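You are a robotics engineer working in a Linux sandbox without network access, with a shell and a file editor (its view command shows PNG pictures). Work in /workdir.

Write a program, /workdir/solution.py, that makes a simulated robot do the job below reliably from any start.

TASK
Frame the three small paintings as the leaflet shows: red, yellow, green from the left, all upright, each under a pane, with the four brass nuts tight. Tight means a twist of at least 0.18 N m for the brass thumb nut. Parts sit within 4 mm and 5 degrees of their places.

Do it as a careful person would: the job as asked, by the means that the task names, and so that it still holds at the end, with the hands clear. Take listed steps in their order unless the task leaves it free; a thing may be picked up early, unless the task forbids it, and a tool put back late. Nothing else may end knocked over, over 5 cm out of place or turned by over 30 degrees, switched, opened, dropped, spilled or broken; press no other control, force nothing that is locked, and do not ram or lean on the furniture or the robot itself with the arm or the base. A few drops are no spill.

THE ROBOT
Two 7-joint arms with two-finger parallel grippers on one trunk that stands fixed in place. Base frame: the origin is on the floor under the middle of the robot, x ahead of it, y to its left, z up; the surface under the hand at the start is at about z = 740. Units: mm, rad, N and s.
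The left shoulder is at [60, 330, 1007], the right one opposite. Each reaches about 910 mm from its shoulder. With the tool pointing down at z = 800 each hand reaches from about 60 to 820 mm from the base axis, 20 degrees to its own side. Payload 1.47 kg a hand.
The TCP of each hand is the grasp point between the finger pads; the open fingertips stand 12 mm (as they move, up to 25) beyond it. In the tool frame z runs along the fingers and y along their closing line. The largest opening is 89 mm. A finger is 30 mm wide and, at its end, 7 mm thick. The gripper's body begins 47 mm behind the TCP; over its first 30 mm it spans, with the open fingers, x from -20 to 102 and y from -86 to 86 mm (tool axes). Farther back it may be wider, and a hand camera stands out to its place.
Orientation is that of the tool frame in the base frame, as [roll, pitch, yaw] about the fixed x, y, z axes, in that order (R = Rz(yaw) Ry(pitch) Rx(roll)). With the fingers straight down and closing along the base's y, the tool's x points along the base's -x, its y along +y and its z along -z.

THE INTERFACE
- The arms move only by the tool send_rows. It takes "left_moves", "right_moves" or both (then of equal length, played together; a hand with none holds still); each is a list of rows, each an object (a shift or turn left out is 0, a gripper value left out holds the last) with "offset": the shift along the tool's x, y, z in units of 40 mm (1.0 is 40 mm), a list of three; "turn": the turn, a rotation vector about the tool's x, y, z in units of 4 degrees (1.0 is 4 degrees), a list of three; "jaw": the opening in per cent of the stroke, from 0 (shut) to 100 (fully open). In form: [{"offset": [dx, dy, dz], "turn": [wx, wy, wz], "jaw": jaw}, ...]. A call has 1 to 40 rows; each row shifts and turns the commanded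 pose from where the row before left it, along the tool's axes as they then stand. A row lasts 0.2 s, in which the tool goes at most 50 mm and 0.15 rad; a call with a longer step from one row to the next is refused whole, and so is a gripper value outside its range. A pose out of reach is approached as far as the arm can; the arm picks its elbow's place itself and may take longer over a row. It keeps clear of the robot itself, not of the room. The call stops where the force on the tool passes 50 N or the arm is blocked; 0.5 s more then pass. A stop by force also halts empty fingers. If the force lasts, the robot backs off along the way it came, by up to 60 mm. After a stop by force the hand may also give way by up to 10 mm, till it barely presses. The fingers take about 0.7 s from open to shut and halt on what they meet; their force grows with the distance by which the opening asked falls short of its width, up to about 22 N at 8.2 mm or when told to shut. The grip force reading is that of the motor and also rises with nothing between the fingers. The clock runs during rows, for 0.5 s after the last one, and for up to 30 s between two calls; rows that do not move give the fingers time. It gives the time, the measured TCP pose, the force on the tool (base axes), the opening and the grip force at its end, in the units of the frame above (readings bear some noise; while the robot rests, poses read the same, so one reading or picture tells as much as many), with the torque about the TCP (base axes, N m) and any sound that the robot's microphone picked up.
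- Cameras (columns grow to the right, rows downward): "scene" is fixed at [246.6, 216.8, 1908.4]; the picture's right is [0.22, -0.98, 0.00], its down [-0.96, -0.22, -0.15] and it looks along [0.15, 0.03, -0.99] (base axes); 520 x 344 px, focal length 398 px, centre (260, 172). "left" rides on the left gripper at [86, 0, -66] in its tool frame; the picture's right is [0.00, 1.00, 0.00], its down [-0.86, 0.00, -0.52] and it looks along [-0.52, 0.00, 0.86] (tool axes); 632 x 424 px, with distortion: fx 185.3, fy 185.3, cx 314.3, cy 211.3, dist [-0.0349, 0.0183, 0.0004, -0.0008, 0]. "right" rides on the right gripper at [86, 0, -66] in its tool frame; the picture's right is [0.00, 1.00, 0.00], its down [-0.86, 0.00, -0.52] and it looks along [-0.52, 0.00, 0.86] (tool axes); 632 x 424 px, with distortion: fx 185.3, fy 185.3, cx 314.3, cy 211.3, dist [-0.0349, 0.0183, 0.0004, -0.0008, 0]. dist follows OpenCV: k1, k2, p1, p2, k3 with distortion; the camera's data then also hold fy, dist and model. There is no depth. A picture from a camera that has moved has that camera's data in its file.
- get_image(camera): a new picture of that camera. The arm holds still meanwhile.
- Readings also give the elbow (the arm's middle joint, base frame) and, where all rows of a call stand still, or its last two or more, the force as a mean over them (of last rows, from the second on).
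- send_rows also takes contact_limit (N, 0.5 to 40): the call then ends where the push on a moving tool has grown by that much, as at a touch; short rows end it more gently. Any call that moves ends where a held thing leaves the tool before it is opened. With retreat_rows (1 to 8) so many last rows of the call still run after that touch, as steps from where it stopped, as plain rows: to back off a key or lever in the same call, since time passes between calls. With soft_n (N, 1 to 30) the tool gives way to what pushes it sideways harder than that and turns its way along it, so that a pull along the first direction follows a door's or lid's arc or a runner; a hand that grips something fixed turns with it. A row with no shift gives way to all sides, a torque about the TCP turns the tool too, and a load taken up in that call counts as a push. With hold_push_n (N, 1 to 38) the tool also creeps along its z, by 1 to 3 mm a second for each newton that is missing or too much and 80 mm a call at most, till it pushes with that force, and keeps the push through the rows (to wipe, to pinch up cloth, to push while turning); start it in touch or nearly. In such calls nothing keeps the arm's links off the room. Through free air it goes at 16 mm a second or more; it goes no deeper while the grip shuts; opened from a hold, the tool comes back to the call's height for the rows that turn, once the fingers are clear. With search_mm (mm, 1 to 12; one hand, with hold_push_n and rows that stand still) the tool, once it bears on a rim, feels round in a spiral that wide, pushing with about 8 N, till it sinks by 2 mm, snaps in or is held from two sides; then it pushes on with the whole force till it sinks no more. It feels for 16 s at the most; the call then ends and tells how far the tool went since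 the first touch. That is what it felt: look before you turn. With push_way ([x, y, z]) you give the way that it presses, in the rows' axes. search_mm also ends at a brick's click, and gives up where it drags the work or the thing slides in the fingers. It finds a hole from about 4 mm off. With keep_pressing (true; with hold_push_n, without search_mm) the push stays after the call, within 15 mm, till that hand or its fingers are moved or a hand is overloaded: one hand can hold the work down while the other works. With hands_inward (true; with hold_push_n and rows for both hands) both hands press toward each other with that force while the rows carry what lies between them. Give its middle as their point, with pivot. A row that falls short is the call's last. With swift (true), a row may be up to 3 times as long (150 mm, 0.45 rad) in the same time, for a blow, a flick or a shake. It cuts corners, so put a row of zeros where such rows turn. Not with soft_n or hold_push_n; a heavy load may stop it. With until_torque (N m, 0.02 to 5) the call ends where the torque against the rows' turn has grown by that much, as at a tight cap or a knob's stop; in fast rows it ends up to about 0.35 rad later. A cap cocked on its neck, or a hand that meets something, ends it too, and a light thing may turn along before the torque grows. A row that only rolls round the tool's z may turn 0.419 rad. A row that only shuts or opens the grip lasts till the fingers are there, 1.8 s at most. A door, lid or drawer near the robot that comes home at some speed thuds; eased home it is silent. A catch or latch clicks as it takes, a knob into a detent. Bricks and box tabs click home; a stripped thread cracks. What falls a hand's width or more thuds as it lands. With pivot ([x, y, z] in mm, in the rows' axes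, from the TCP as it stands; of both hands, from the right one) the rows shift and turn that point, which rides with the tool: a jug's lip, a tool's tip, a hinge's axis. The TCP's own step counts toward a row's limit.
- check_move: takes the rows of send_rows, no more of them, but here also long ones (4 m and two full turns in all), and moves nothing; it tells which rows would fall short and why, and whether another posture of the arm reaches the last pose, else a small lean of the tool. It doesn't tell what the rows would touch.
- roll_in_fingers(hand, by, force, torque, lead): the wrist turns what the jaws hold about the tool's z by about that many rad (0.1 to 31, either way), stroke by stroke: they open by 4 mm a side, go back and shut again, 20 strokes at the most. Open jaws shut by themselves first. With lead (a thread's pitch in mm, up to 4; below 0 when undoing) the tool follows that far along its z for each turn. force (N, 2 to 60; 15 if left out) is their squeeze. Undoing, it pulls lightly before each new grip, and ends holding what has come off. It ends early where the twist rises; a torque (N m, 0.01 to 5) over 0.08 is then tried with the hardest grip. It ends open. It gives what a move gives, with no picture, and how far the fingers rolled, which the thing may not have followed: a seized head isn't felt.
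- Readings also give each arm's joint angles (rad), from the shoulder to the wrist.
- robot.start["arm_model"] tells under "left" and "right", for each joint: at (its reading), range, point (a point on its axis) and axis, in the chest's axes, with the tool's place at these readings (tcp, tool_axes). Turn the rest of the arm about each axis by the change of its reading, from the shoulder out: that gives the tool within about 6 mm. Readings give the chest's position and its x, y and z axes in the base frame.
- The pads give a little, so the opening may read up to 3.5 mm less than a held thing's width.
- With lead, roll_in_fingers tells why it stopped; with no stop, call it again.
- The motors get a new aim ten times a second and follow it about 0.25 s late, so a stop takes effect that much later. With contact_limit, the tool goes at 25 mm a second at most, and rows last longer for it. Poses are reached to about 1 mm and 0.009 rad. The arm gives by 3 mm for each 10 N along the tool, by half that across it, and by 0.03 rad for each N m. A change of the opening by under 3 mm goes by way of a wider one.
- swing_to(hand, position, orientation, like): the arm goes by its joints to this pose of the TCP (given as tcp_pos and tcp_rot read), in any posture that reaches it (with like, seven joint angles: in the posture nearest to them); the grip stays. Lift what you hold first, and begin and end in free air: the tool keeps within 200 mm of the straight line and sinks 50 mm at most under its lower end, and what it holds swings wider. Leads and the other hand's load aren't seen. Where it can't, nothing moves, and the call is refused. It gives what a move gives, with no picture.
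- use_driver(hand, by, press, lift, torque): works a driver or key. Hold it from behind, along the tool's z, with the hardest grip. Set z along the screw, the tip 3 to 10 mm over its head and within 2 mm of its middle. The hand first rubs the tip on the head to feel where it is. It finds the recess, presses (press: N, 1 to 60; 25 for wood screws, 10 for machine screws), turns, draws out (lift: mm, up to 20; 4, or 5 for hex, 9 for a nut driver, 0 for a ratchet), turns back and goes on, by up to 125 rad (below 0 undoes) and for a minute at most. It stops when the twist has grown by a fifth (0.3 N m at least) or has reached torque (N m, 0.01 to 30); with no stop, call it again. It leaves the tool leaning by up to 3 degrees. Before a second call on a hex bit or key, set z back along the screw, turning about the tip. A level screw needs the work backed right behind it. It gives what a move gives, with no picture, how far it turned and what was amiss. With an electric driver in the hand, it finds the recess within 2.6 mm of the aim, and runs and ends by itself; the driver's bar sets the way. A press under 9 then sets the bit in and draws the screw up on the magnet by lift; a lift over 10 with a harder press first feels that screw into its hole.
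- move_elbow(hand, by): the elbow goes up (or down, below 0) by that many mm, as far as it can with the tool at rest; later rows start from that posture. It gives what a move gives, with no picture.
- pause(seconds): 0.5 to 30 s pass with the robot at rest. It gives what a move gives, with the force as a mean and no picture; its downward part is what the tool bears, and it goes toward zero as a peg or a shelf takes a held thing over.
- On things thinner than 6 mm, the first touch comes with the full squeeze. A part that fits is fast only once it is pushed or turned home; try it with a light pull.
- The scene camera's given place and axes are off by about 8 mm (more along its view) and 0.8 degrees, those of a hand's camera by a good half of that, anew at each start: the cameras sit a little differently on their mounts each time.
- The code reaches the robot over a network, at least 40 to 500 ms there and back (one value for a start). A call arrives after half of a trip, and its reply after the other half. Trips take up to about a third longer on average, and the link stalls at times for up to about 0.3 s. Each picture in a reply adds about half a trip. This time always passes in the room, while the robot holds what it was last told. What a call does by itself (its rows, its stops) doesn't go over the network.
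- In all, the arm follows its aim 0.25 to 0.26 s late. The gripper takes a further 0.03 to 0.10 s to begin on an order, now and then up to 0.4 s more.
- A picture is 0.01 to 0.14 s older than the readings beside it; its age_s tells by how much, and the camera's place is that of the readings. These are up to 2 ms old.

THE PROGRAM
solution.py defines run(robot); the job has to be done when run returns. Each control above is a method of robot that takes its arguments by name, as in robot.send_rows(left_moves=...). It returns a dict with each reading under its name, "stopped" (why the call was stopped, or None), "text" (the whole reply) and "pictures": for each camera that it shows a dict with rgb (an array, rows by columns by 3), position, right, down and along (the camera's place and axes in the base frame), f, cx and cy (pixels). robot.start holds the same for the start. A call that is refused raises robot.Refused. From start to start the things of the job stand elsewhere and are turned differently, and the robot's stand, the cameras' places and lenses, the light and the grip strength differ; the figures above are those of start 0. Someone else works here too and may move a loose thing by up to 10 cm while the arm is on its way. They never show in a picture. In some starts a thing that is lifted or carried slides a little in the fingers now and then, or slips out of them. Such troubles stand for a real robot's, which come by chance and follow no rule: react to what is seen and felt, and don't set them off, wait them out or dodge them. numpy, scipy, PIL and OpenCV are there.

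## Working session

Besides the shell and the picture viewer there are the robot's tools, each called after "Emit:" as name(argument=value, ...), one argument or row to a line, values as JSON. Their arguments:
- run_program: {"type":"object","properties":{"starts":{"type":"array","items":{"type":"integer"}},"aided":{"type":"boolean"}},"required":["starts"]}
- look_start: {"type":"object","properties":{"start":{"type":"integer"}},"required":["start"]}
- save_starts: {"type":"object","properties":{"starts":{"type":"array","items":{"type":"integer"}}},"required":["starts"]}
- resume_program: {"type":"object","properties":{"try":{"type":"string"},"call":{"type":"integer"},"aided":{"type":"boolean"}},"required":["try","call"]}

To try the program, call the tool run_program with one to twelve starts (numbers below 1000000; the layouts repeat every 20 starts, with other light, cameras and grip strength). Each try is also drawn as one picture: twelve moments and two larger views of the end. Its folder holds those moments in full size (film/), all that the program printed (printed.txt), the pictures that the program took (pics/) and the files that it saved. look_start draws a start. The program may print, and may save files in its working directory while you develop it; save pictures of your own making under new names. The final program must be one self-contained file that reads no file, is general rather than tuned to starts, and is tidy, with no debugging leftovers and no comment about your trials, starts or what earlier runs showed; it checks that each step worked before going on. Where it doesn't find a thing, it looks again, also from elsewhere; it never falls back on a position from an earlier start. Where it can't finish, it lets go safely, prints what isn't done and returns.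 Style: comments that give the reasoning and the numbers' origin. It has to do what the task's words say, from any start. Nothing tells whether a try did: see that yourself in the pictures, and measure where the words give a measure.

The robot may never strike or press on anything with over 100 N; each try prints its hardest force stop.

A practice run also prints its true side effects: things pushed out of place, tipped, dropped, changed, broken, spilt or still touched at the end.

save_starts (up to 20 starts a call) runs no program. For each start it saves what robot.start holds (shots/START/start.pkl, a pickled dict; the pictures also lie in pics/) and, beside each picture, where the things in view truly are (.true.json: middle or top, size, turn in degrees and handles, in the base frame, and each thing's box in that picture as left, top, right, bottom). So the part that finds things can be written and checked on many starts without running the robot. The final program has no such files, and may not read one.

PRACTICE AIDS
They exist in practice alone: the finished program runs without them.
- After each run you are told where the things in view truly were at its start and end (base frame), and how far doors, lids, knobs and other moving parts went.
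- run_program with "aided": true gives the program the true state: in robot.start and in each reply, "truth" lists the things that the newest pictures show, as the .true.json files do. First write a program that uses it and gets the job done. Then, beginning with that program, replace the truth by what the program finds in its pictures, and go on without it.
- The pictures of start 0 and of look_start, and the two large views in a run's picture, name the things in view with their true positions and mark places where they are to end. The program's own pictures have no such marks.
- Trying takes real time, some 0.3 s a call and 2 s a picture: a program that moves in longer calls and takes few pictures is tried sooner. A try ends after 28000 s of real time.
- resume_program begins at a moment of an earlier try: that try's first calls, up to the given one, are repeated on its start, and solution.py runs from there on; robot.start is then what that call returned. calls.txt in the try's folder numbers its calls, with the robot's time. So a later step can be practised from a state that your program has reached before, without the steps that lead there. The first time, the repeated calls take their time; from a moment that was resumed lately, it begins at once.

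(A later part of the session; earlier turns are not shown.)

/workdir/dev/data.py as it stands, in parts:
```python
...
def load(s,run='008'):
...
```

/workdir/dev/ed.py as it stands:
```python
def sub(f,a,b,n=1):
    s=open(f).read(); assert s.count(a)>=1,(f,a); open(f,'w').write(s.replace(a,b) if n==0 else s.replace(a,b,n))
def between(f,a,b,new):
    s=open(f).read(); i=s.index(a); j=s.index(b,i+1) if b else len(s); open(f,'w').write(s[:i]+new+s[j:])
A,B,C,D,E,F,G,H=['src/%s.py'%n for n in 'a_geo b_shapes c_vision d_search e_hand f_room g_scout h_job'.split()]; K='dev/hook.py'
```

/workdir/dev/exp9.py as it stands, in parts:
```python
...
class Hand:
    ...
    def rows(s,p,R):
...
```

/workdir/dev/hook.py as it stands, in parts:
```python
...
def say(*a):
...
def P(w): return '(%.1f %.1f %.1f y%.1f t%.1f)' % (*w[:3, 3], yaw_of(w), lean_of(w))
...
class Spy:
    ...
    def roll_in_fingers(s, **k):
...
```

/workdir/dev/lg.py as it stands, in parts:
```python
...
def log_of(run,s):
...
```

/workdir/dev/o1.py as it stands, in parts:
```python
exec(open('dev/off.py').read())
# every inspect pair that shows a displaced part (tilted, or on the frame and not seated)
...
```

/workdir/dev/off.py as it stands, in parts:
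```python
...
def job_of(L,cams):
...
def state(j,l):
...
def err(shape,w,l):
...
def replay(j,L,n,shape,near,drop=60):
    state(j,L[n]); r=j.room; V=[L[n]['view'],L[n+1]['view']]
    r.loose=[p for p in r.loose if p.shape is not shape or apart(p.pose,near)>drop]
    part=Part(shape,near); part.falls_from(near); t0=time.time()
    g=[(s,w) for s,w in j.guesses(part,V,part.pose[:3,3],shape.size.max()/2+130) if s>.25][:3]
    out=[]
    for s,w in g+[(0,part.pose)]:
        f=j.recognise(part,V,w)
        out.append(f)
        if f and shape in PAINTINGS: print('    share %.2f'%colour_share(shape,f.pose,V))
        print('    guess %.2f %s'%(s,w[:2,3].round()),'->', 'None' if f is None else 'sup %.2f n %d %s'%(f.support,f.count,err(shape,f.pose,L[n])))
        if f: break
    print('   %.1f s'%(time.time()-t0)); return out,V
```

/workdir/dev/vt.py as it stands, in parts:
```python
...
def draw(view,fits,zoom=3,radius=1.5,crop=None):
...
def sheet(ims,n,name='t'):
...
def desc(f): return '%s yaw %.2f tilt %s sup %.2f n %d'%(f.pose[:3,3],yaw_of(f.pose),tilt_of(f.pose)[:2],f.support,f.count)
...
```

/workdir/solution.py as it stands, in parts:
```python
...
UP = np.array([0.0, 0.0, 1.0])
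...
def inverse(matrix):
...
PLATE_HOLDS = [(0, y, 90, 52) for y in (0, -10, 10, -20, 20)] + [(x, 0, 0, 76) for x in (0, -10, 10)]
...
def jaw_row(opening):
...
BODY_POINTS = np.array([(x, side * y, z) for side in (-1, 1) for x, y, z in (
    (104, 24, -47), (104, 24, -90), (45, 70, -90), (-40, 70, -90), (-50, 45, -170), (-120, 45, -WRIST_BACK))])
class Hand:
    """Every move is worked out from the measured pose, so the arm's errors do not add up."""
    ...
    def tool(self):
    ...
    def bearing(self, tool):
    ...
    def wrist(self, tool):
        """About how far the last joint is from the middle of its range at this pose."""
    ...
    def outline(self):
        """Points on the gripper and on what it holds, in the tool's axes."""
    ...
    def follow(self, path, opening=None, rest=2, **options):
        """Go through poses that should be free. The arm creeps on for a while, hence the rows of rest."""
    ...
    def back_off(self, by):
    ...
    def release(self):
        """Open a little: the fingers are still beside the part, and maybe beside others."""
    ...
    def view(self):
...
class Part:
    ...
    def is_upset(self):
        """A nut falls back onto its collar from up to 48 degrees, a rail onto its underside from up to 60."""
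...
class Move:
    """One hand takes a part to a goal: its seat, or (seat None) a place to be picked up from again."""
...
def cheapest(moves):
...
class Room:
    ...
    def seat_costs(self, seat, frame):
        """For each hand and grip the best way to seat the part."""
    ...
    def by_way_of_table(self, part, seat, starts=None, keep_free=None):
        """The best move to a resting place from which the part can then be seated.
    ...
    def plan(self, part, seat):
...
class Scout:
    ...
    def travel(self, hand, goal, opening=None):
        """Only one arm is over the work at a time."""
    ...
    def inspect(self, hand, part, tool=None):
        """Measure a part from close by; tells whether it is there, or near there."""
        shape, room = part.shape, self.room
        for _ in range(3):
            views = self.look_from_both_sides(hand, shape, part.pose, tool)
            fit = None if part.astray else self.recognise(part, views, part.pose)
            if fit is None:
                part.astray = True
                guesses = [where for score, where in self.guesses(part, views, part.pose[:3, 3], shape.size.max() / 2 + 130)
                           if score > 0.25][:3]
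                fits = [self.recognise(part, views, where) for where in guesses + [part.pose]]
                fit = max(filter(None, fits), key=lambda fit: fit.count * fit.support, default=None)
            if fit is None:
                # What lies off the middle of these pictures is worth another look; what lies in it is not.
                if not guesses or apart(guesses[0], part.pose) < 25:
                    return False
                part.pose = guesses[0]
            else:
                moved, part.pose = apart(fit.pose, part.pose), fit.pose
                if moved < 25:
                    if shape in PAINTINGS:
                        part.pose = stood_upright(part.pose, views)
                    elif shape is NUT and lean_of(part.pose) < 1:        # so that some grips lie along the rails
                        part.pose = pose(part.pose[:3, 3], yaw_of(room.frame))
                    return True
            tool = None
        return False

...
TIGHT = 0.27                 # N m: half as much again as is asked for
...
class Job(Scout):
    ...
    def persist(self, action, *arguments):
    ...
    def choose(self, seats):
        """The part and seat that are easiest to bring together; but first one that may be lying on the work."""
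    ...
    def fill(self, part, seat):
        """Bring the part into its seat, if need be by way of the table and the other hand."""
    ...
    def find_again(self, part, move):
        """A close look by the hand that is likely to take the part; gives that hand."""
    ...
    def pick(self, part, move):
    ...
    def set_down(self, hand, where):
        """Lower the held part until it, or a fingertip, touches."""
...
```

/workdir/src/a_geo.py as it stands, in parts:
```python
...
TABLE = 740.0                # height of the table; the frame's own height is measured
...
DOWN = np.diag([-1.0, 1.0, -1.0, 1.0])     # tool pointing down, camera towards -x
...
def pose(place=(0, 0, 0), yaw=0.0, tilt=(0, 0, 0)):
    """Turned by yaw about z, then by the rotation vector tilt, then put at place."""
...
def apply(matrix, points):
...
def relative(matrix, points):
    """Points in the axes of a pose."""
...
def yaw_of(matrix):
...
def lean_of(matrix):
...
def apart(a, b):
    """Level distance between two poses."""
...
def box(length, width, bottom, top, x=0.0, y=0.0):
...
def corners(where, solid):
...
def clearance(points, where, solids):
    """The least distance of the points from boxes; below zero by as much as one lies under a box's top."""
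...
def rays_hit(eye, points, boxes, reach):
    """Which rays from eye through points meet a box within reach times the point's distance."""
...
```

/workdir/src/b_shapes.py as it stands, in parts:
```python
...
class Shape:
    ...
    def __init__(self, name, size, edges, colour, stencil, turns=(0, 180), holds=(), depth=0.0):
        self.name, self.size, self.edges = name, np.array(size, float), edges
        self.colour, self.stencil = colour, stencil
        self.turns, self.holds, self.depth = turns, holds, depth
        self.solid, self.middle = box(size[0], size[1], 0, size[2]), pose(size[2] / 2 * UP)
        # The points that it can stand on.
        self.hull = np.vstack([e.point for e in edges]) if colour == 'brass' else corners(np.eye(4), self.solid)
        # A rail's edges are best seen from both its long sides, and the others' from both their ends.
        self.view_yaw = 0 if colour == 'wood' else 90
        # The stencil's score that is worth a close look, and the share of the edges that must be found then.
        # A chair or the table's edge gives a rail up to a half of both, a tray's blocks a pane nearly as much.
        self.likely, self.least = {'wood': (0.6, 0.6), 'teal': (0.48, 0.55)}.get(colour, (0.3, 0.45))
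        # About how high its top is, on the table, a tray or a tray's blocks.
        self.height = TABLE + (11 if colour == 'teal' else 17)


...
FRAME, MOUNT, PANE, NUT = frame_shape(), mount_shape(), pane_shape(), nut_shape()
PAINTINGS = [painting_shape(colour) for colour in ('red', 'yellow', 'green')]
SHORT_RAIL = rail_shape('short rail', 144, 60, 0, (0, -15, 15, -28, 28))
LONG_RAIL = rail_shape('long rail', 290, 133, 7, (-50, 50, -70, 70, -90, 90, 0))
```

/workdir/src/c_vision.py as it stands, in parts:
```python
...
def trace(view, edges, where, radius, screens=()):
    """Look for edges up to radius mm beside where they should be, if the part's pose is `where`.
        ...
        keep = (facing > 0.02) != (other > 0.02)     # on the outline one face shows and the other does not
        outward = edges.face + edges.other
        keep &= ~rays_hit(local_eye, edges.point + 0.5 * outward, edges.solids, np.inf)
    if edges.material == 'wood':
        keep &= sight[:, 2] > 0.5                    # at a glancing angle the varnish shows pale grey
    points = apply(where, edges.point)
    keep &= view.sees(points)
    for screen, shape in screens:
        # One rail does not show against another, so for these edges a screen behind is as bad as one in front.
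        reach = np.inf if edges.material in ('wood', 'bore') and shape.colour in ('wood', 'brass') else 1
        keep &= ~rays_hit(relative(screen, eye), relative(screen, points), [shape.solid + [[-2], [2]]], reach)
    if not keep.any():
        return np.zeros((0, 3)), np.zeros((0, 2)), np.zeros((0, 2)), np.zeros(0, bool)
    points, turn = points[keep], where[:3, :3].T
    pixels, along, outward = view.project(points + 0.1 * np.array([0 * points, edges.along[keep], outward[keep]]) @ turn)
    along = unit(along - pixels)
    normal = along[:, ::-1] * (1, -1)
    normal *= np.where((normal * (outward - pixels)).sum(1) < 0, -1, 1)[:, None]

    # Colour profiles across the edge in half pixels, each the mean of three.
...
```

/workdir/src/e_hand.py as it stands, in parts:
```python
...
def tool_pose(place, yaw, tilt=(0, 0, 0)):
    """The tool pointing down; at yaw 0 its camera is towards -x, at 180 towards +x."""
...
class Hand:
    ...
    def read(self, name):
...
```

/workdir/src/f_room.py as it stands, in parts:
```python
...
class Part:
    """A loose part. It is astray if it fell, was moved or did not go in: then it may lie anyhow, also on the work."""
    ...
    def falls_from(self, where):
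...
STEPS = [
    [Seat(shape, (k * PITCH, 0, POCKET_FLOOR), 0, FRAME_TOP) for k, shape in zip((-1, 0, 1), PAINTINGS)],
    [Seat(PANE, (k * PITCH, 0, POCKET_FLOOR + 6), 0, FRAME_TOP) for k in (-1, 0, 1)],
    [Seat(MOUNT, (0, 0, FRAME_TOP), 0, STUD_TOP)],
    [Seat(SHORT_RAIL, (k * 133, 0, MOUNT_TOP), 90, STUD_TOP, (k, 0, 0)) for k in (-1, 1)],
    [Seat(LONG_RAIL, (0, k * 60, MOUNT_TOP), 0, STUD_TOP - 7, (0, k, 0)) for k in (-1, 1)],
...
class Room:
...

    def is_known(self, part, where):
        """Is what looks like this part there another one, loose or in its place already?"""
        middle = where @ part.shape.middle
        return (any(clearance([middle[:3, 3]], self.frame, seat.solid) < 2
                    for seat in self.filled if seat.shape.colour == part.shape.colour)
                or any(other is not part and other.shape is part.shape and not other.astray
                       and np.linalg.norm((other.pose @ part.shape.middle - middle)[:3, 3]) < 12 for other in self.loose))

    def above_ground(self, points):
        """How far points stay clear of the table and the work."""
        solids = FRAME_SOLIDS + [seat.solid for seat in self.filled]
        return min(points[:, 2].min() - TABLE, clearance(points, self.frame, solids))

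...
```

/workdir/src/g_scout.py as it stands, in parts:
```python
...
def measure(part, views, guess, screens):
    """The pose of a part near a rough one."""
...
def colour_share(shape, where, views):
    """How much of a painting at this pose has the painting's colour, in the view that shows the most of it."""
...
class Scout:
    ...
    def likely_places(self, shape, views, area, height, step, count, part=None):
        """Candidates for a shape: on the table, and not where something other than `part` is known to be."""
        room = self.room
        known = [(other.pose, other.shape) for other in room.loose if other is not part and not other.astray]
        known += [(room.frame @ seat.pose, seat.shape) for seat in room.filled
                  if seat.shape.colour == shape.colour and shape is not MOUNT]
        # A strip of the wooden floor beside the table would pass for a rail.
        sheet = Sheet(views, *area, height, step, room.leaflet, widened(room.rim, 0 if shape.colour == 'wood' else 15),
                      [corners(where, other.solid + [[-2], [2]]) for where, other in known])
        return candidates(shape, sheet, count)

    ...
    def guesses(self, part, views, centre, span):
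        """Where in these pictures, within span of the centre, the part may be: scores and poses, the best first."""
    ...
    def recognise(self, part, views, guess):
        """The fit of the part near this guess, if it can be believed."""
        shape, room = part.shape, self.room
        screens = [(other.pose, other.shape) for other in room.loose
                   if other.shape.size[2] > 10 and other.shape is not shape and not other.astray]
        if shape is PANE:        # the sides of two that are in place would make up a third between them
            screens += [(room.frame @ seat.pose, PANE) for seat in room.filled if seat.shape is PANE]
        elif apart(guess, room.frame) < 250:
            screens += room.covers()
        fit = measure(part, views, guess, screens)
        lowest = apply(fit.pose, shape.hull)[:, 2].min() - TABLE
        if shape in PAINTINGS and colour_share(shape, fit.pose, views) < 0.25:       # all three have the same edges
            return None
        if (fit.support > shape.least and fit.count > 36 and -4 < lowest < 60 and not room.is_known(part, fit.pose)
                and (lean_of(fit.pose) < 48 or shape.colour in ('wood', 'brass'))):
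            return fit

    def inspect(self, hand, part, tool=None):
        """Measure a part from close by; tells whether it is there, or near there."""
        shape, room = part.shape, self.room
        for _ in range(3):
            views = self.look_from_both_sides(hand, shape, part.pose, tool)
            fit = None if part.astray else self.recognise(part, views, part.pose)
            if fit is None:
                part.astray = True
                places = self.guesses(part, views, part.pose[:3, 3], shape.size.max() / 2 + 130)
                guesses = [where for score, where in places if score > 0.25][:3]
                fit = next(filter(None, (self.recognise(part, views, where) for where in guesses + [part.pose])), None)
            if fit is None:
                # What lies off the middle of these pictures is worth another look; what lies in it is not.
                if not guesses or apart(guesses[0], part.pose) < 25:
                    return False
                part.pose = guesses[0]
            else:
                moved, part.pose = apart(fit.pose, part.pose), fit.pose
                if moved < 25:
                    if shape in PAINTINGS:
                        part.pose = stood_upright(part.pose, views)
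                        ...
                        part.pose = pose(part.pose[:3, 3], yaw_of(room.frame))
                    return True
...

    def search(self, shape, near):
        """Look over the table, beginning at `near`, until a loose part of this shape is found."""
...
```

```bash
cd /workdir && cat > /tmp/e5.py <<'EOF'
exec(open('dev/ed.py').read())
sub(G,'''                  if seat.shape.colour == shape.colour and shape is not MOUNT]''','''                  if {seat.shape.colour, shape.colour} in ({shape.colour}, {'yellow', 'brass'})]''')
sub(G,'''                fit = next(filter(None, (self.recognise(part, views, where) for where in guesses + [part.pose])), None)
''','''                fits = [self.recognise(part, views, where) for where in guesses + [part.pose]]
                fit = max(filter(None, fits), key=lambda fit: fit.count * fit.support, default=None)
''')
sub('dev/off.py',"        if f: break\n","")
EOF
python /tmp/e5.py; cat > dev/o2.py <<'EOF'
exec(open('dev/off.py').read())
# phantoms: look for a part where there is none; stage as in the real job
import random; random.seed(1)
for run,s in [a.split('/') for a in sys.argv[1:]]:
    L,cams=log_of(run,s); j=job_of(L,cams); n=10; pairs=[]
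    while n<len(L)-1:
        a,b=L[n],L[n+1]
        if a['stack'][-1]==b['stack'][-1] in('inspect','locate_frame') and a['side']==b['side']: pairs.append(n); n+=1
        n+=1
    for sh,lo,hi in ((PANE,3,6),(PANE,3,6),(PANE,0,3),(SHORT_RAIL,7,9),(LONG_RAIL,9,11),(NUT,11,15),(NUT,11,15)):
        ns=[n for n in pairs if lo<=len(L[n]['filled'])<hi]
        if not ns: continue
        n=random.choice(ns); l=L[n]; state(j,l); V=[l['view'],L[n+1]['view']]; mid=(l['tool'][:3,3]+L[n+1]['tool'][:3,3])/2
        part=Part(sh,None); part.falls_from(pose(mid,30)); t0=time.time()
        g=[(q,w) for q,w in j.guesses(part,V,part.pose[:3,3],sh.size.max()/2+130) if q>.25][:3]
        out=[(q,j.recognise(part,V,w)) for q,w in g+[(0,part.pose)]]
        print(s,n,sh.name,'%.0fs'%(time.time()-t0),' '.join('%.2f'%q for q,_ in out),*['\n      sup %.2f n %d %s %s'%(f.support,f.count,f.pose[:3,3].round(),err(sh,f.pose,l)) for q,f in out if f])
EOF
timeout 560 python -u dev/o2.py 018/3 018/6 018/9 018/10 018/11 > /tmp/o1.txt 2>&1 & timeout 560 python -u dev/o2.py 018/14 018/17 018/18 018/19 018/5 > /tmp/o2.txt 2>&1; wait; cat /tmp/o1.txt /tmp/o2.txt | cut -c1-150
```

```text
3 36 pane 12s 0.58 0.47 0.42 0.00 
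      sup 0.61 n 60 [ 757. -109.  775.] E [ 16.7 -20.9  21.1] yaw 4.9 lean 9/0 z 756
3 32 pane 10s 0.57 0.47 0.42 0.00 
      sup 0.61 n 57 [ 757. -205.  778.] E [ 17.  -30.1  24.4] yaw 0.2 lean 0/0 z 756 
      sup 0.56 n 48 [ 727. -249.  754.] E [-12.8  12.7  -0.3] yaw -89.1 lean 2/0 z 756
3 17 pane 10s 0.43 0.42 0.42 0.00
3 51 short rail 13s 0.31 0.29 0.27 0.00
3 70 long rail 12s 0.27 0.00
3 110 nut 8s 0.00
3 96 nut 24s 1.22 0.74 0.68 0.00 
      sup 0.80 n 76 [ 456. -264.  740.] E [-0.6  0.1 -0.4] yaw 0.0 lean 0/0 z 747 
      sup 0.74 n 71 [ 456. -264.  740.] E [-0.7  0.2 -0.1] yaw 0.0 lean 0/0 z 747
6 29 pane 11s 0.57 0.48 0.46 0.00
6 33 pane 11s 0.41 0.40 0.35 0.00
6 17 pane 7s 0.00
6 41 short rail 13s 0.37 0.33 0.32 0.00 
      sup 0.63 n 42 [504.  74. 771.] E [ 48.5 198.6   9.9] yaw 71.8 lean 126/0 z 757
6 52 long rail 8s 0.00
6 87 nut 7s 0.00
6 64 nut 6s 0.00
9 29 pane 12s 0.39 0.37 0.35 0.00 
      sup 0.64 n 53 [ 581. -189.  759.] E [-9.6 23.4  4.7] yaw -86.2 lean 9/0 z 756
9 29 pane 12s 0.39 0.37 0.35 0.00 
      sup 0.64 n 53 [ 581. -189.  759.] E [-9.6 23.4  4.7] yaw -86.2 lean 9/0 z 756
9 21 pane 10s 0.27 0.00
9 41 short rail 11s 0.38 0.28 0.00
9 53 long rail 8s 0.00 
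      sup 0.60 n 234 [519. 559. 753.] E [34.8  0.1 -0.7] yaw 1.1 lean 0/0 z 761
9 73 nut 28s 0.68 0.68 0.67 0.00
9 70 nut 26s 0.67 0.66 0.66 0.00
10 35 pane 11s 0.57 0.53 0.43 0.00 
      sup 0.76 n 70 [ 749. -285.  765.] E [ 9.5 -9.8 10.8] yaw 2.3 lean 5/0 z 756
10 43 pane 11s 0.55 0.47 0.41 0.00
10 13 pane 10s 0.41 0.36 0.35 0.00 
      sup 0.93 n 85 [601. 181. 773.] E [-139.   370.    18.5] yaw -6.2 lean 44/0 z 756
10 54 short rail 12s 0.30 0.27 0.27 0.00
10 68 long rail 8s 0.00
10 99 nut 7s 0.00
10 96 nut 5s 0.00
11 32 pane 11s 0.56 0.45 0.44 0.00
11 43 pane 12s 0.35 0.28 0.26 0.00
11 28 pane 10s 0.34 0.32 0.31 0.00 
      sup 0.58 n 66 [625. 105. 761.] E [-125.2  190.1    6.8] yaw 12.6 lean 41/0 z 756
11 59 short rail 13s 0.31 0.29 0.27 0.00
11 81 long rail 18s 0.33 0.29 0.28 0.00
11 104 nut 7s 0.00
11 86 nut 5s 0.00
14 39 pane 11s 0.36 0.27 0.27 0.00 
      sup 0.74 n 56 [557.  59. 763.] E [-0.8  0.4  1.3] yaw 0.7 lean 3/4 z 764
14 97 pane 8s 0.00
14 13 pane 10s 0.31 0.30 0.28 0.00
14 140 short rail 9s 0.31 0.00
14 148 long rail 9s 0.00
14 170 nut 12s 0.35 0.00 
      sup 0.79 n 75 [ 357. -358.  740.] E [-0.5 -0.2 -0. ] yaw 0.0 lean 0/0 z 747
14 170 nut 12s 0.35 0.00 
      sup 0.79 n 75 [ 357. -358.  740.] E [-0.5 -0.2 -0. ] yaw 0.0 lean 0/0 z 747
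17 29 pane 12s 0.35 0.32 0.31 0.00
17 33 pane 11s 0.33 0.30 0.28 0.00
17 17 pane 9s 0.28 0.00
17 41 short rail 13s 0.38 0.33 0.32 0.00
17 49 long rail 8s 0.00
17 74 nut 12s 0.29 0.00 
      sup 0.77 n 74 [ 458. -343.  740.] E [-0.8  0.2  0.1] yaw 0.0 lean 0/0 z 747
17 62 nut 6s 0.00
18 37 pane 7s 0.00
18 37 pane 7s 0.00
18 22 pane 11s 0.30 0.30 0.30 0.00
18 48 short rail 8s 0.27 0.00
18 63 long rail 9s 0.00
18 75 nut 7s 0.00
18 71 nut 6s 0.00
19 42 pane 8s 0.00
19 28 pane 12s 0.42 0.42 0.38 0.00 
      sup 0.67 n 72 [ 631. -238.  757.] E [-8.6 23.8  3.3] yaw -89.0 lean 5/0 z 756
19 21 pane 8s 0.00
19 50 short rail 5s 0.00
19 58 long rail 19s 0.40 0.38 0.29 0.00
19 66 nut 5s 0.00
19 87 nut 7s 0.00
5 42 pane 11s 0.37 0.27 0.25 0.00 
      sup 0.90 n 38 [ 523. -148.  791.] E [-166.9  114.2   37. ] yaw 85.3 lean 3/0 z 756
5 25 pane 11s 0.58 0.48 0.46 0.00 
      sup 0.74 n 72 [ 686. -251.  762.] E [-3.9 10.8  7.6] yaw 82.2 lean 13/0 z 756 
      sup 0.64 n 49 [ 684. -105.  762.] E [ -6.  -16.7   7.8] yaw -89.6 lean 1/0 z 756
5 17 pane 8s 0.27 0.00 
      sup 1.00 n 42 [ 691. -262.  754.] E [0.6 0.4 0.1] yaw 0.4 lean 0/0 z 756
5 50 short rail 7s 0.26 0.00
5 62 long rail 7s 0.00
5 70 nut 6s 0.00
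5 106 nut 8s 0.00
```

```bash
cd /workdir && python - <<'EOF'
import re,glob,numpy as np
for name in ('pane','nut','short rail','long rail','painting','mount'):
    R=[]
    for f in glob.glob('runs/01[78]_start*/trace.txt'):
        cur=''
        for l in open(f):
            if ' inspect ' in l and '->' not in l: cur=l
            m=re.search(r'measure.*sup ([\d.]+) n (\d+) TRUE-ERR \[(.*?)\]',l)
            if m and name in cur:
                e=np.linalg.norm([float(x) for x in m.group(3).split()])
                R.append((float(m.group(1)),int(m.group(2)),e))
    R=np.array(R); g=R[R[:,2]<3]
    print(name,len(R),len(g),'sup',np.percentile(g[:,0],[0,5,25,50]),'n',np.percentile(g[:,1],[0,5,25,50]))
    if name=='pane': print(sorted([(a,int(b)) for a,b,_ in g.tolist()],key=lambda x:x[0]*x[1])[:16])
EOF
cat > /tmp/p2.py <<'EOF'
exec(open('dev/off.py').read())
ims=[]
for s,n,w in ((10,35,pose((749,-285,765),2.3)),(19,28,pose((631,-238,757),-89)),(5,25,pose((686,-251,762),82))):
    L,cams=log_of('018',s); j=job_of(L,cams); l=L[n]; state(j,l); V=[l['view'],L[n+1]['view']]; mid=(l['tool'][:3,3]+L[n+1]['tool'][:3,3])/2
    part=Part(PANE,None); part.falls_from(pose(mid,30))
    g=[(q,w) for q,w in j.guesses(part,V,part.pose[:3,3],168) if q>.25][:3]
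    f=max(filter(None,[j.recognise(part,V,w) for q,w in g+[(0,part.pose)]]),key=lambda f:f.count*f.support)
    print(desc(f),err(PANE,f.pose,l)); ims+=[draw(v,[f],3,1.0,(520,400)) for v in V]
sheet(ims,2)
EOF
python /tmp/p2.py
```

```text
pane 389 180 sup [0.36   0.43   0.5675 0.66  ] n [43. 54. 74. 82.]
[(0.36, 44), (0.36, 44), (0.38, 58), (0.38, 58), (0.43, 52), (0.43, 52), (0.43, 53), (0.43, 53), (0.39, 59), (0.39, 59), (0.44, 54), (0.44, 54), (0.57, 43), (0.57, 46), (0.44, 62), (0.44, 62)]
nut 150 90 sup [0.37 0.41 0.65 0.8 ] n [23.   38.   59.25 74.  ]
short rail 189 61 sup [0.52 0.54 0.75 0.82] n [119. 126. 176. 195.]
long rail 62 61 sup [0.61 0.63 0.74 0.8 ] n [233. 247. 293. 339.]
painting 116 86 sup [0.77 0.81 1.   1.  ] n [111. 116. 144. 144.]
mount 35 34 sup [0.79  0.869 0.96  1.   ] n [325.   342.   360.25 405.  ]
[ 749.41 -284.97  764.8 ] yaw 92.29 tilt [-4.12  1.92] sup 0.76 n 70 E [ 9.5 -9.8 10.8] yaw 2.3 lean 5/0 z 756
[ 631.42 -238.33  757.28] yaw 1.03 tilt [-5.1  -0.95] sup 0.67 n 72 E [-8.6 23.8  3.3] yaw -89.0 lean 5/0 z 756
[ 685.96 -250.8   761.61] yaw -7.85 tilt [12.51  3.86] sup 0.74 n 72 E [-3.9 10.8  7.6] yaw 82.2 lean 13/0 z 756
```

View /workdir/view/t.png

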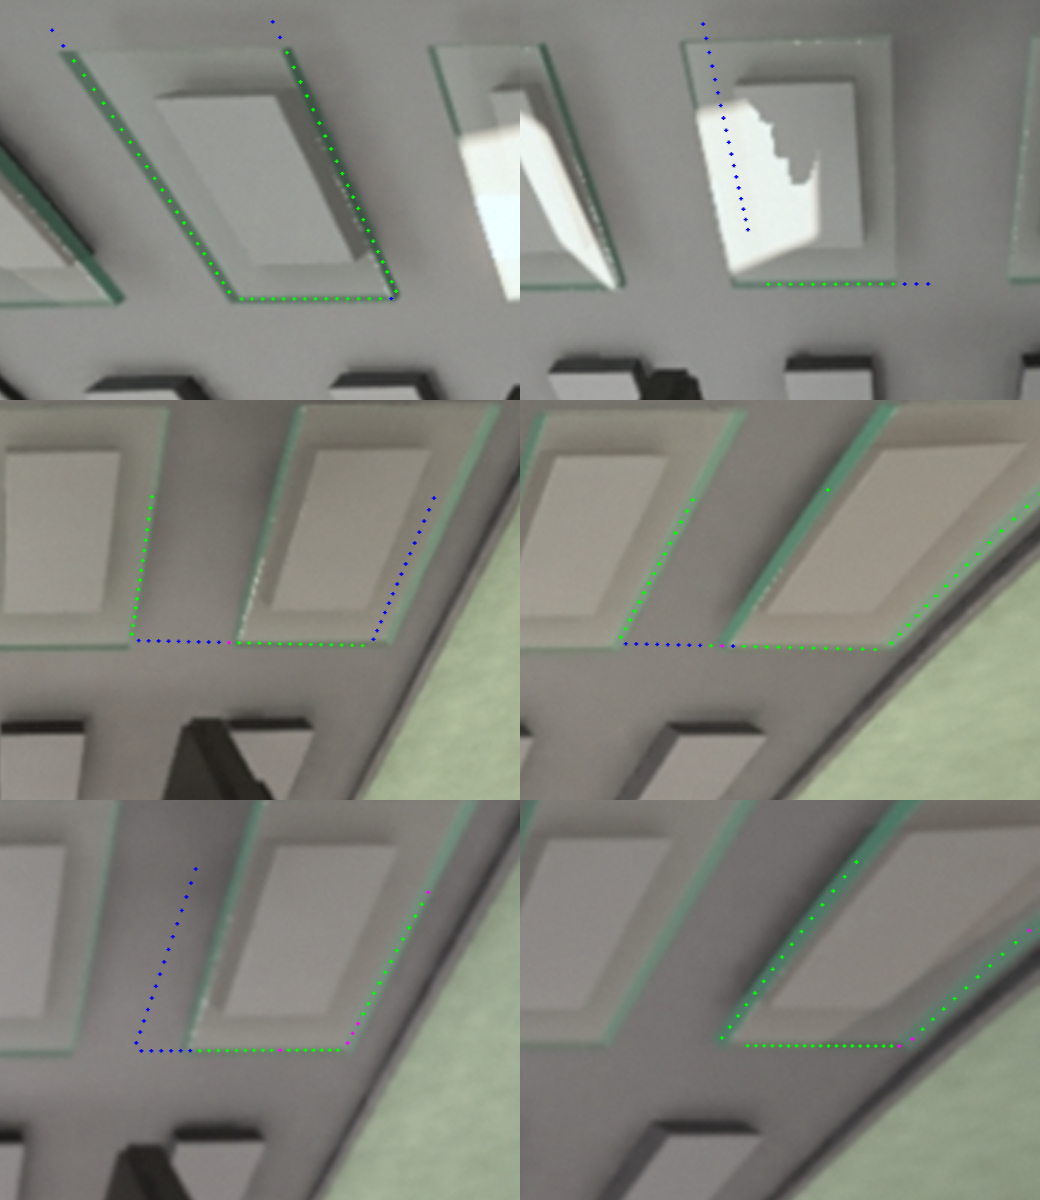

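```bash
cd /workdir && cat > /tmp/e6.py <<'EOF'
exec(open('dev/ed.py').read())
sub(B,'''        # The points that it can stand on.''','''        # What it hides of other things, with a margin for its pose: a pane, only what is in line with its sides.
        self.blinds = [self.solid + [[-2], [2]]]
        if colour == 'teal':
            self.blinds = [box(*blind) for k in (-1, 1) for blind in ((7, 83, -1, 5, 26 * k), (59, 7, -1, 5, 0, 38 * k))]
        # The points that it can stand on.''')
between(C,'''        # One rail does not show against another''','''    if not keep.any():''','''        # A rail does not show against another, and a pane's side would pass for another's: for these
        # edges a screen behind is as bad as one in front.
        alike = shape.colour in {'wood': ('wood', 'brass'), 'bore': ('wood', 'brass'), 'teal': ('teal',)}.get(edges.material, ())
        keep &= ~rays_hit(relative(screen, eye), relative(screen, points), shape.blinds, np.inf if alike else 1)
''')
between(F,'    def is_known(','    def above_ground(','''    def known(self, but=None):
        """The pose and shape of every part whose place is sure, loose or seated."""
        return ([(part.pose, part.shape) for part in self.loose if part is not but and not part.astray]
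                + [(self.frame @ seat.pose, seat.shape) for seat in self.filled])

    def is_taken(self, part, where):
        """Is what looks like this part there another one?"""
        middle = (where @ part.shape.middle)[:3, 3]
        return any(clearance([middle], other, shape.solid) < 1.5
                   for other, shape in self.known(but=part) if shape.colour == part.shape.colour)

''')
between(G,'''        known = [(other.pose, other.shape) for other in room.loose if''','''        # A strip of the wooden''','''        # On the frame a part may lie on others, so only those are left out that have much its colour.
        known = [(where, other) for where, other in room.known(but=part)
                 if apart(where, room.frame) > 150 or {other.colour, shape.colour} in ({shape.colour}, {'yellow', 'brass'})]
''')
between(G,'''        screens = [(other.pose, other.shape) for other in room.loose''','''    def inspect(''','''        # A rough guess may be nearer to another part's rough place than to its own, so that one is no screen.
        screens = [(where, other) for where, other in room.known(but=part)
                   if (other.size[2] > 10 or other is shape is PANE) and apart(where, guess) < 250
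                   and (part.astray or other is not shape or other is PANE)]
        fit = measure(part, views, guess, screens)
        if shape in PAINTINGS and colour_share(shape, fit.pose, views) < 0.25:       # all three have the same edges
            return None
        # Beside the frame nothing is higher than a pane on its tray, 18 mm. Only rails and nuts can lie steeply.
        lowest = apply(fit.pose, shape.hull)[:, 2].min() - TABLE
        on_frame = clearance(apply(fit.pose, shape.hull), room.frame, box(330, 184, 0, 99)) < 0
        possible = -4 < lowest < (60 if on_frame else 22) and (lean_of(fit.pose) < 36 or shape.size[2] > 10)
        enough = fit.support > shape.least and fit.count > max(36, 0.55 * shape.size.max())
        return fit if possible and enough and not room.is_taken(part, fit.pose) else None

''')
EOF
python /tmp/e6.py; sed -n '/def recognise/,/def inspect/p' src/g_scout.py
```

```text
    def recognise(self, part, views, guess):
        """The fit of the part near this guess, if it can be believed."""
        shape, room = part.shape, self.room
        # A rough guess may be nearer to another part's rough place than to its own, so that one is no screen.
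        screens = [(where, other) for where, other in room.known(but=part)
                   if (other.size[2] > 10 or other is shape is PANE) and apart(where, guess) < 250
                   and (part.astray or other is not shape or other is PANE)]
        fit = measure(part, views, guess, screens)
        if shape in PAINTINGS and colour_share(shape, fit.pose, views) < 0.25:       # all three have the same edges
            return None
        # Beside the frame nothing is higher than a pane on its tray, 18 mm. Only rails and nuts can lie steeply.
        lowest = apply(fit.pose, shape.hull)[:, 2].min() - TABLE
        on_frame = clearance(apply(fit.pose, shape.hull), room.frame, box(330, 184, 0, 99)) < 0
        possible = -4 < lowest < (60 if on_frame else 22) and (lean_of(fit.pose) < 36 or shape.size[2] > 10)
        enough = fit.support > shape.least and fit.count > max(36, 0.55 * shape.size.max())
        return fit if possible and enough and not room.is_taken(part, fit.pose) else None

    def inspect(self, hand, part, tool=None):
```

```bash
cd /workdir && cat > /tmp/e7.py <<'EOF'
exec(open('dev/ed.py').read())
between(G,'''        # A rough guess may be nearer''','''        fit = measure(part''','''        screens = [(where, other) for where, other in room.known(but=part)
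                   if (other.size[2] > 10 or other is shape is PANE) and apart(where, guess) < 250]
''')
EOF
python /tmp/e7.py; cat > dev/o3.py <<'EOF'
exec(open('dev/off.py').read())
# regression: the ordinary close looks
R={}
for run,s in [a.split('/') for a in sys.argv[1:]]:
    L,cams=log_of(run,s); j=job_of(L,cams); n=10
    while n<len(L)-1:
        a,b=L[n],L[n+1]
        if a['stack'][-1]==b['stack'][-1]=='inspect' and a['side']==b['side'] and 'search' not in a['stack']:
            state(j,a); r=j.room; mid=pose((a['tool'][:3,3]+b['tool'][:3,3])/2); V=[a['view'],b['view']]
            step=next(st for st in STEPS if any(x not in r.filled for x in st))
            ps=[p for p in r.loose if any(p.shape is x.shape for x in step)]
            def aim(p):
                t=tool_pose(p.pose[:3,3],yaw_of(a['tool']@DOWN)); return t@pose((relative(t,corners(p.pose,p.shape.solid))[:,0].max()*.45-45,0,0))
            p=min(ps,key=lambda p:apart(aim(p),mid)); ts=[t for t in a['truth'] if SH.get(t['name']) is p.shape]
            if ts and apart(aim(p),mid)<50:
                c=(p.pose@p.shape.middle)[:3,3]; t=min(ts,key=lambda t:np.linalg.norm(c-t['centre'])); d=np.linalg.norm(c-t['centre'])
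                if d<15:
                    f=j.recognise(p,V,p.pose); e=99 if f is None else np.linalg.norm((f.pose@p.shape.middle)[:3,3]-t['centre'])
                    R.setdefault(p.shape.name.split()[-1],[]).append((f.support,f.count,e) if f else (0,0,99))
                    if e>2: 
                        m=measure(p,V,p.pose,[]); print(s,n,p.shape.name,'start off %.0f'%d,t['centre'],t['tilt'],f and '%.2f %d %s'%(f.support,f.count,err(p.shape,f.pose,a)),'| unscreened %.2f %d'%(m.support,m.count),err(p.shape,m.pose,a))
            n+=1
        n+=1
for k,r in R.items(): r=np.array(r); print(k,len(r),*[np.percentile(r[:,i],[5,25,50,95]) for i in range(3)])
EOF
timeout 560 python -u dev/o3.py 018/3 018/6 018/9 018/10 018/11 018/8 > /tmp/o1.txt 2>&1 & timeout 560 python -u dev/o3.py 018/14 018/17 018/18 018/19 018/5 018/12 > /tmp/o2.txt 2>&1; wait; cat /tmp/o1.txt /tmp/o2.txt | cut -c1-220
```

```text
10 96 nut start off 12 [442.0, -336.0, 747.0] 0 None | unscreened 0.39 36 E [ -9.4   6.8 -18.7] yaw 0.0 lean 23/0 z 747
11 101 nut start off 14 [535.0, -369.0, 747.0] 0 None | unscreened 0.21 20 E [ -6.1   8.  -12.9] yaw 0.0 lean 0/0 z 747
painting 22 [0.81 1.   1.   1.  ] [117. 144. 144. 144.] [0.15 0.43 0.56 0.89]
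pane 25 [0.74 0.78 0.82 0.98] [ 61.6  76.   82.  117.6] [0.28 0.39 0.55 1.58]
mount 15 [0.9  0.95 0.96 1.  ] [336.9 354.  383.  462. ] [0.12 0.4  0.44 0.76]
rail 27 [0.71 0.81 0.82 0.92] [188.  195.5 218.  388.3] [0.23 0.38 0.58 0.99]
nut 37 [0.46 0.73 0.81 0.87] [44.  70.  77.  83.2] [ 0.36  0.42  0.59 20.7 ]
14 37 pane start off 4 [558.0, 59.0, 764.0] 4 None | unscreened 0.33 32 E [-7.2  1.7 -0.3] yaw 2.5 lean 20/4 z 764
14 126 pane start off 1 [558.0, 59.0, 764.0] 4 None | unscreened 0.40 42 E [-5.6  0.7 -1.1] yaw 2.8 lean 13/4 z 764
17 74 nut start off 13 [459.0, -343.0, 747.0] 0 None | unscreened 0.35 34 E [ 4.2  6.9 13.1] yaw 0.0 lean 6/0 z 747
5 66 nut start off 11 [390.0, -316.0, 747.0] 0 None | unscreened 0.42 40 E [2.6 2.2 6.1] yaw 0.0 lean 0/0 z 747
5 131 nut start off 1 [578.0, 12.0, 747.0] 180 None | unscreened 0.32 31 E [-1.   0.7 -1.2] yaw 0.0 lean 0/180 z 747
5 136 nut start off 0 [578.0, 12.0, 747.0] 180 None | unscreened 0.29 28 E [-0.8  0.8 -1.5] yaw 0.0 lean 0/180 z 747
5 141 nut start off 1 [578.0, 12.0, 747.0] 180 None | unscreened 0.29 28 E [-1.   0.5 -0.8] yaw 0.0 lean 0/180 z 747
5 146 nut start off 1 [578.0, 12.0, 747.0] 180 None | unscreened 0.30 29 E [-0.4  0.3 -0.7] yaw 0.0 lean 0/180 z 747
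painting 20 [0.92 1.   1.   1.  ] [131.9 144.  144.  144. ] [0.14 0.26 0.41 0.66]
pane 20 [0.   0.77 0.83 0.93] [  0.    79.    87.   110.15] [ 0.3   0.42  0.64 99.  ]
mount 5 [0.99 1.   1.   1.  ] [349.2 358.  425.  462. ] [0.31 0.48 0.56 0.91]
rail 24 [0.68 0.77 0.79 0.95] [159.05 189.25 224.5  403.65] [0.35 0.47 0.62 1.25]
nut 24 [0.   0.45 0.76 0.86] [ 0.   42.75 73.   81.85] [ 0.23  0.49  0.63 99.  ]
```

```bash
cd /workdir && timeout 560 python -u dev/o2.py 018/3 018/6 018/9 018/10 018/11 > /tmp/o1.txt 2>&1 & cd /workdir; timeout 560 python -u dev/o2.py 018/14 018/17 018/18 018/19 018/5 > /tmp/o2.txt 2>&1; wait; cat /tmp/o1.txt /tmp/o2.txt | grep -B1 sup | cut -c1-150
```

```text
3 36 pane 10s 0.58 0.47 0.42 0.00 
      sup 0.84 n 88 [740. -88. 754.] E [-0.4  0.3  0. ] yaw -0.4 lean 1/0 z 756 
      sup 0.89 n 65 [745. -94. 760.] E [ 5.2 -6.1  6.4] yaw 1.7 lean 3/0 z 756
3 32 pane 10s 0.57 0.47 0.42 0.00 
      sup 0.93 n 70 [ 739. -174.  753.] E [-1.   1.3 -1.1] yaw -0.0 lean 0/0 z 756 
      sup 0.92 n 70 [ 739. -174.  753.] E [-1.   1.2 -0.9] yaw -0.1 lean 0/0 z 756
--
3 96 nut 22s 1.22 0.74 0.68 0.00 
      sup 0.80 n 76 [ 456. -264.  740.] E [-0.6  0.1 -0.4] yaw 0.0 lean 0/0 z 747 
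      sup 0.74 n 71 [ 456. -264.  740.] E [-0.7  0.2 -0.1] yaw 0.0 lean 0/0 z 747
6 29 pane 10s 0.57 0.48 0.46 0.00 
      sup 0.94 n 78 [ 690. -175.  754.] E [-0.3 -0.2  0.1] yaw 0.2 lean 0/0 z 756 
      sup 0.95 n 78 [ 690. -175.  754.] E [-0.3 -0.2  0.1] yaw 0.2 lean 0/0 z 756
--
9 29 pane 10s 0.39 0.37 0.35 0.00 
      sup 0.79 n 53 [ 587. -123.  751.] E [-2.7  2.1 -3.3] yaw -0.7 lean 2/0 z 756
9 29 pane 9s 0.39 0.37 0.35 0.00 
      sup 0.79 n 53 [ 587. -123.  751.] E [-2.7  2.1 -3.3] yaw -0.7 lean 2/0 z 756
--
10 35 pane 10s 0.57 0.53 0.43 0.00 
      sup 0.96 n 75 [ 740. -273.  753.] E [-0.2  1.7 -0.8] yaw 0.1 lean 0/0 z 756 
      sup 0.96 n 75 [ 740. -274.  753.] E [-0.1  1.5 -0.5] yaw -0.0 lean 0/0 z 756
10 43 pane 9s 0.55 0.47 0.41 0.00 
      sup 0.97 n 77 [ 740. -188.  753.] E [-0.1 -0.2 -0.7] yaw -0.2 lean 0/0 z 756 
      sup 0.97 n 74 [ 740. -188.  754.] E [ 0.   0.2 -0.3] yaw -0.0 lean 0/0 z 756
--
11 32 pane 10s 0.56 0.45 0.44 0.00 
      sup 0.86 n 76 [ 747. -171.  754.] E [-0.1 -0.1  0.1] yaw 0.4 lean 0/0 z 756 
      sup 0.86 n 76 [ 747. -171.  754.] E [-0.1 -0.2  0.1] yaw 0.5 lean 0/0 z 756
11 43 pane 9s 0.35 0.28 0.26 0.00 
      sup 0.84 n 58 [ 747. -170.  753.] E [-0.3  0.5 -0.6] yaw 0.7 lean 1/0 z 756 
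      sup 0.84 n 58 [ 747. -171.  754.] E [-0.3  0.5 -0.4] yaw 0.7 lean 1/0 z 756
--
14 39 pane 10s 0.36 0.27 0.27 0.00 
      sup 0.78 n 56 [557.  59. 763.] E [-1.   0.4  1.2] yaw 0.6 lean 3/4 z 764
--
17 29 pane 10s 0.35 0.32 0.31 0.00 
      sup 0.88 n 56 [ 538. -154.  754.] E [-0.8 -0.7 -0.2] yaw -0.5 lean 1/0 z 756
17 33 pane 10s 0.33 0.30 0.28 0.00 
      sup 0.75 n 58 [ 541. -240.  754.] E [-0.7 -0.1 -0.2] yaw -0.4 lean 1/0 z 756
--
19 28 pane 10s 0.42 0.42 0.38 0.00 
      sup 0.87 n 60 [640. -87. 753.] E [-0.2  1.4 -1.2] yaw 0.2 lean 1/0 z 756
--
19 58 long rail 14s 0.40 0.38 0.29 0.00 
      sup 0.95 n 220 [535. 510. 754.] E [ 0.3  0.3 -0.3] yaw -0.0 lean 1/0 z 761 
      sup 0.95 n 220 [535. 510. 754.] E [ 0.3  0.3 -0.3] yaw -0.0 lean 1/0 z 761 
      sup 0.95 n 220 [535. 510. 754.] E [ 0.3  0.3 -0.3] yaw -0.0 lean 1/0 z 761
--
5 25 pane 10s 0.58 0.48 0.46 0.00 
      sup 0.98 n 88 [ 691. -175.  754.] E [0.6 0.1 0.2] yaw 0.5 lean 0/0 z 756 
      sup 0.96 n 69 [ 696. -169.  761.] E [6.2 6.4 6.9] yaw -1.2 lean 3/0 z 756
5 17 pane 8s 0.27 0.00 
      sup 1.00 n 42 [ 691. -262.  754.] E [0.6 0.4 0.1] yaw 0.4 lean 0/0 z 756
```

```bash
cd /workdir && cat > dev/torture.py <<'EOF'
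# ---- injected troubles (dev only) ----
import random
TROUBLES = 30
RNG = random.Random(0); T = dict(armed=0, p={}, left=0, hang=0.0)
_send2 = Hand.send
def send2(self, rows, **o):
    if self.part and T['armed'] and not o and len(rows) >= 3 and apply(self.tool(), self.outline())[:, 2].min() > TABLE + 60:
        T['armed'] -= 1
        if not T['armed']:
            k = RNG.randrange(max(1, len(rows) - 2)); rows = [dict(r) for r in rows[:k + 3]] + [{}, {}]
            rows[k].update(jaw_row(self.grip_width + 10)); rows = rows + [jaw_row(0)]
            say('INJECT DROP row', k)
    return _send2(self, rows, **o)
Hand.send = send2
_pick2 = Job.pick
def pick2(self, part, move):
    T['armed'] = 0
    _pick2(self, part, move)
    if T['left'] and not part.is_upset() and RNG.random() < T['p'].get(part.shape.name.split()[-1], 0):
        T['left'] -= 1; T['armed'] = RNG.choice((1, 1, 2)) if move.seat else 1
Job.pick = pick2
_release = Hand.release
def release2(self):
    if 'insert' in STATE['stack'] and self.part.shape.holds is PLATE_HOLDS and RNG.random() < T['hang']:
        f = STATE['job'].room.frame; d = RNG.choice([(RNG.choice((-1, 1)) * RNG.uniform(1.5, 7), 0), (0, RNG.choice((-1, 1)) * RNG.uniform(1.5, 3.5)), (2, 2), (-2, -2)])
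        say('INJECT HANG', d); up = pose(3 * UP) @ self.tool(); self.follow([up, pose(f[:3, :3] @ (*d, 0)) @ up @ pose(yaw=RNG.uniform(-2, 2))])
    _release(self)
Hand.release = release2
def toss(self, part):
    room = self.room
    self.find_again(part, Move(np.inf)); move = room.by_way_of_table(part, None); self.pick(part, move); hand = move.hand
    place = move.goal[:3, 3]; yaw = hand.bearing(tool_pose(place, 0)) + 180
    if part.shape is NUT: tool = pose(place + (RNG.uniform(30, 70)) * UP, yaw) @ pose(tilt=(0, RNG.uniform(42, 55), 0)) @ tool_pose((0, 0, 23), 0)
    else: tool = pose(25 * UP) @ move.goal @ pose(tilt=(RNG.choice((-1, 1)) * 52, 0, 0)) @ inverse(hand.held)
    say('TOSS', P(tool @ DOWN)); self.travel(hand, tool); hand.release(); hand.back_off(25); part.falls_from(part.pose)
def upright(self, shape):
    room = self.room
    for _ in range(5):
        part = min((p for p in room.loose if p.shape is shape), key=lambda p: not p.astray)
        self.find_again(part, room.plan(part, STEPS[3][0]))
        if not part.is_upset(): part.astray = False; return
        move = room.plan(part, STEPS[3][0]); self.pick(part, move); self.set_down(move.hand, move.goal)
def do(self):
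    RNG.seed(round(sum(self.robot.start['left_tcp_pos']) * 10)); mode = pick_mode(self); say('MODE', mode); print('MODE', mode)
    room = self.room
    if mode == 'full':
        T.update(p=dict(painting=.2, pane=.25, mount=.3, rail=.25, nut=.3), left=5); return _do(self)
    self.persist(self.survey)
    if mode == 'plates':
        T.update(p=dict(painting=.45, pane=.45), left=5, hang=.6)
        for step in STEPS[:2]:
            for _ in step: self.persist(self.fill_one, step)
    if mode == 'nuts':
        def tighten(hand, seat):
            hand.reply = self.robot.roll_in_fingers(hand=hand.side, by=4.0, lead=1.0, torque=TIGHT); hand.view()
        self.tighten = tighten
        seats = sorted(STEPS[-1], key=lambda s: cheapest(room.seat_costs(s, room.frame)).cost)
        for k, seat in enumerate(seats[:3]):
            if k < 2: self.persist(lambda: toss(self, min((p for p in room.loose if p.shape is NUT), key=lambda p: apart(p.pose, pose((450, -200, 0))))))
            self.persist(lambda: self.fill(*self.choose([seat]))); room.filled.remove(seat)
            if k == 1:
                self.persist(lambda: toss(self, next(p for p in room.loose if p.shape is SHORT_RAIL))); self.persist(upright, self, SHORT_RAIL)
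_do = Job.do; Job.do = do
def pick_mode(self): return RNG.choice(MODES)
EOF
cat > dev/build.py <<'EOF'
import glob,sys
def source(): return '\n\n'.join(open(f).read() for f in sorted(glob.glob('/workdir/src/*.py')))
if __name__=='__main__':
    s=source()
    if 'final' not in sys.argv:
        s+=open('/workdir/dev/hook.py').read()
        if any('MODES' in a for a in sys.argv): s+=open('/workdir/dev/torture.py').read()
        s+=''.join('\n'+a for a in sys.argv[1:])+'\n'
    compile(s,'s','exec'); open('/workdir/solution.py','w').write(s)
EOF
python - <<'EOF'
import pickle,random
M=['nuts','nuts','plates']
for s in range(20):
    st=pickle.load(open(f'/workdir/shots/{s}/start.pkl','rb')); r=random.Random(); r.seed(round(sum(st['left_tcp_pos'])*10)); print(s,r.choice(M),end='; ')
EOF
cat > /tmp/p3.py <<'EOF'
exec(open('dev/off.py').read())
L,cams=log_of('018',5); j=job_of(L,cams); state(j,L[78]); r=j.room
for sh,w in ((NUT,pose((578,12,754))@pose(tilt=(180,0,0))),(NUT,pose((500,-100,752.7),40)@pose(tilt=(90,0,0))@pose(-9*UP)),(NUT,pose((500,-100,752.7),220)@pose(tilt=(90,0,0))@pose(-9*UP)),(SHORT_RAIL,pose((480,-90,752),70)@pose(tilt=(90,0,0))@pose(-7*UP)),(LONG_RAIL,pose((480,-90,752),0)@pose(tilt=(-90,0,0))@pose(-7*UP))):
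    p=Part(sh,w,True); t0=time.time(); m=r.plan(p,STEPS[-1][0]); 
    if m.hand is None: print(sh.name,'no plan'); continue
    t=w@m.grip.tool; u=m.goal@m.grip.tool
    print(sh.name,'%.1fs'%(time.time()-t0),'cost %.1f'%m.cost,m.hand.side,'pick lean %.0f wrist %.0f tips %.1f'%(lean_of(t@DOWN),m.hand.wrist(t),apply(t,m.grip.shut)[:,2].min()),'body %.0f'%apply(t,BODY_POINTS)[:,2].min(),'| release',u[:3,3].round(),u[:3,2].round(2),'lean %.0f wrist %.0f part lean %.0f tips %.1f body %.0f'%(lean_of(u@DOWN),m.hand.wrist(u),lean_of(m.goal),apply(u,m.grip.shut)[:,2].min(),apply(u,BODY_POINTS)[:,2].min()),'bearing %.0f'%m.hand.bearing(u))
EOF
python /tmp/p3.py
```

```text
0 plates; 1 plates; 2 nuts; 3 nuts; 4 plates; 5 nuts; 6 nuts; 7 plates; 8 nuts; 9 nuts; 10 nuts; 11 plates; 12 plates; 13 nuts; 14 nuts; 15 nuts; 16 nuts; 17 nuts; 18 nuts; 19 plates; nut 0.7s cost 49.9 left pick lean 25 wrist -79 tips 740.5 body 769 | release [456.  20. 768.] [ 0.77 -0.   -0.64] lean 50 wrist 56 part lean 105 tips 740.0 body 795 bearing -56
nut 0.5s cost 0.0 right pick lean 22 wrist -68 tips 744.0 body 778 | release [460.   8. 769.] [ 0.72 -0.   -0.69] lean 46 wrist -57 part lean 22 tips 740.0 body 802 bearing 57
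nut 0.6s cost 0.0 left pick lean 40 wrist -8 tips 743.5 body 816 | release [480.  -7. 769.] [-0.    0.37 -0.93] lean 22 wrist -44 part lean 28 tips 740.0 body 774 bearing -46
short rail 0.5s cost 0.0 left pick lean 0 wrist -65 tips 753.5 body 826 | release [462. -18. 774.] [ 0.    0.67 -0.74] lean 42 wrist 52 part lean 48 tips 745.3 body 793 bearing -52
long rail 0.5s cost 0.0 right pick lean 0 wrist -30 tips 753.5 body 826 | release [ 666. -378.  774.] [-0.    0.67 -0.74] lean 42 wrist 19 part lean 48 tips 745.3 body 793 bearing -19
```

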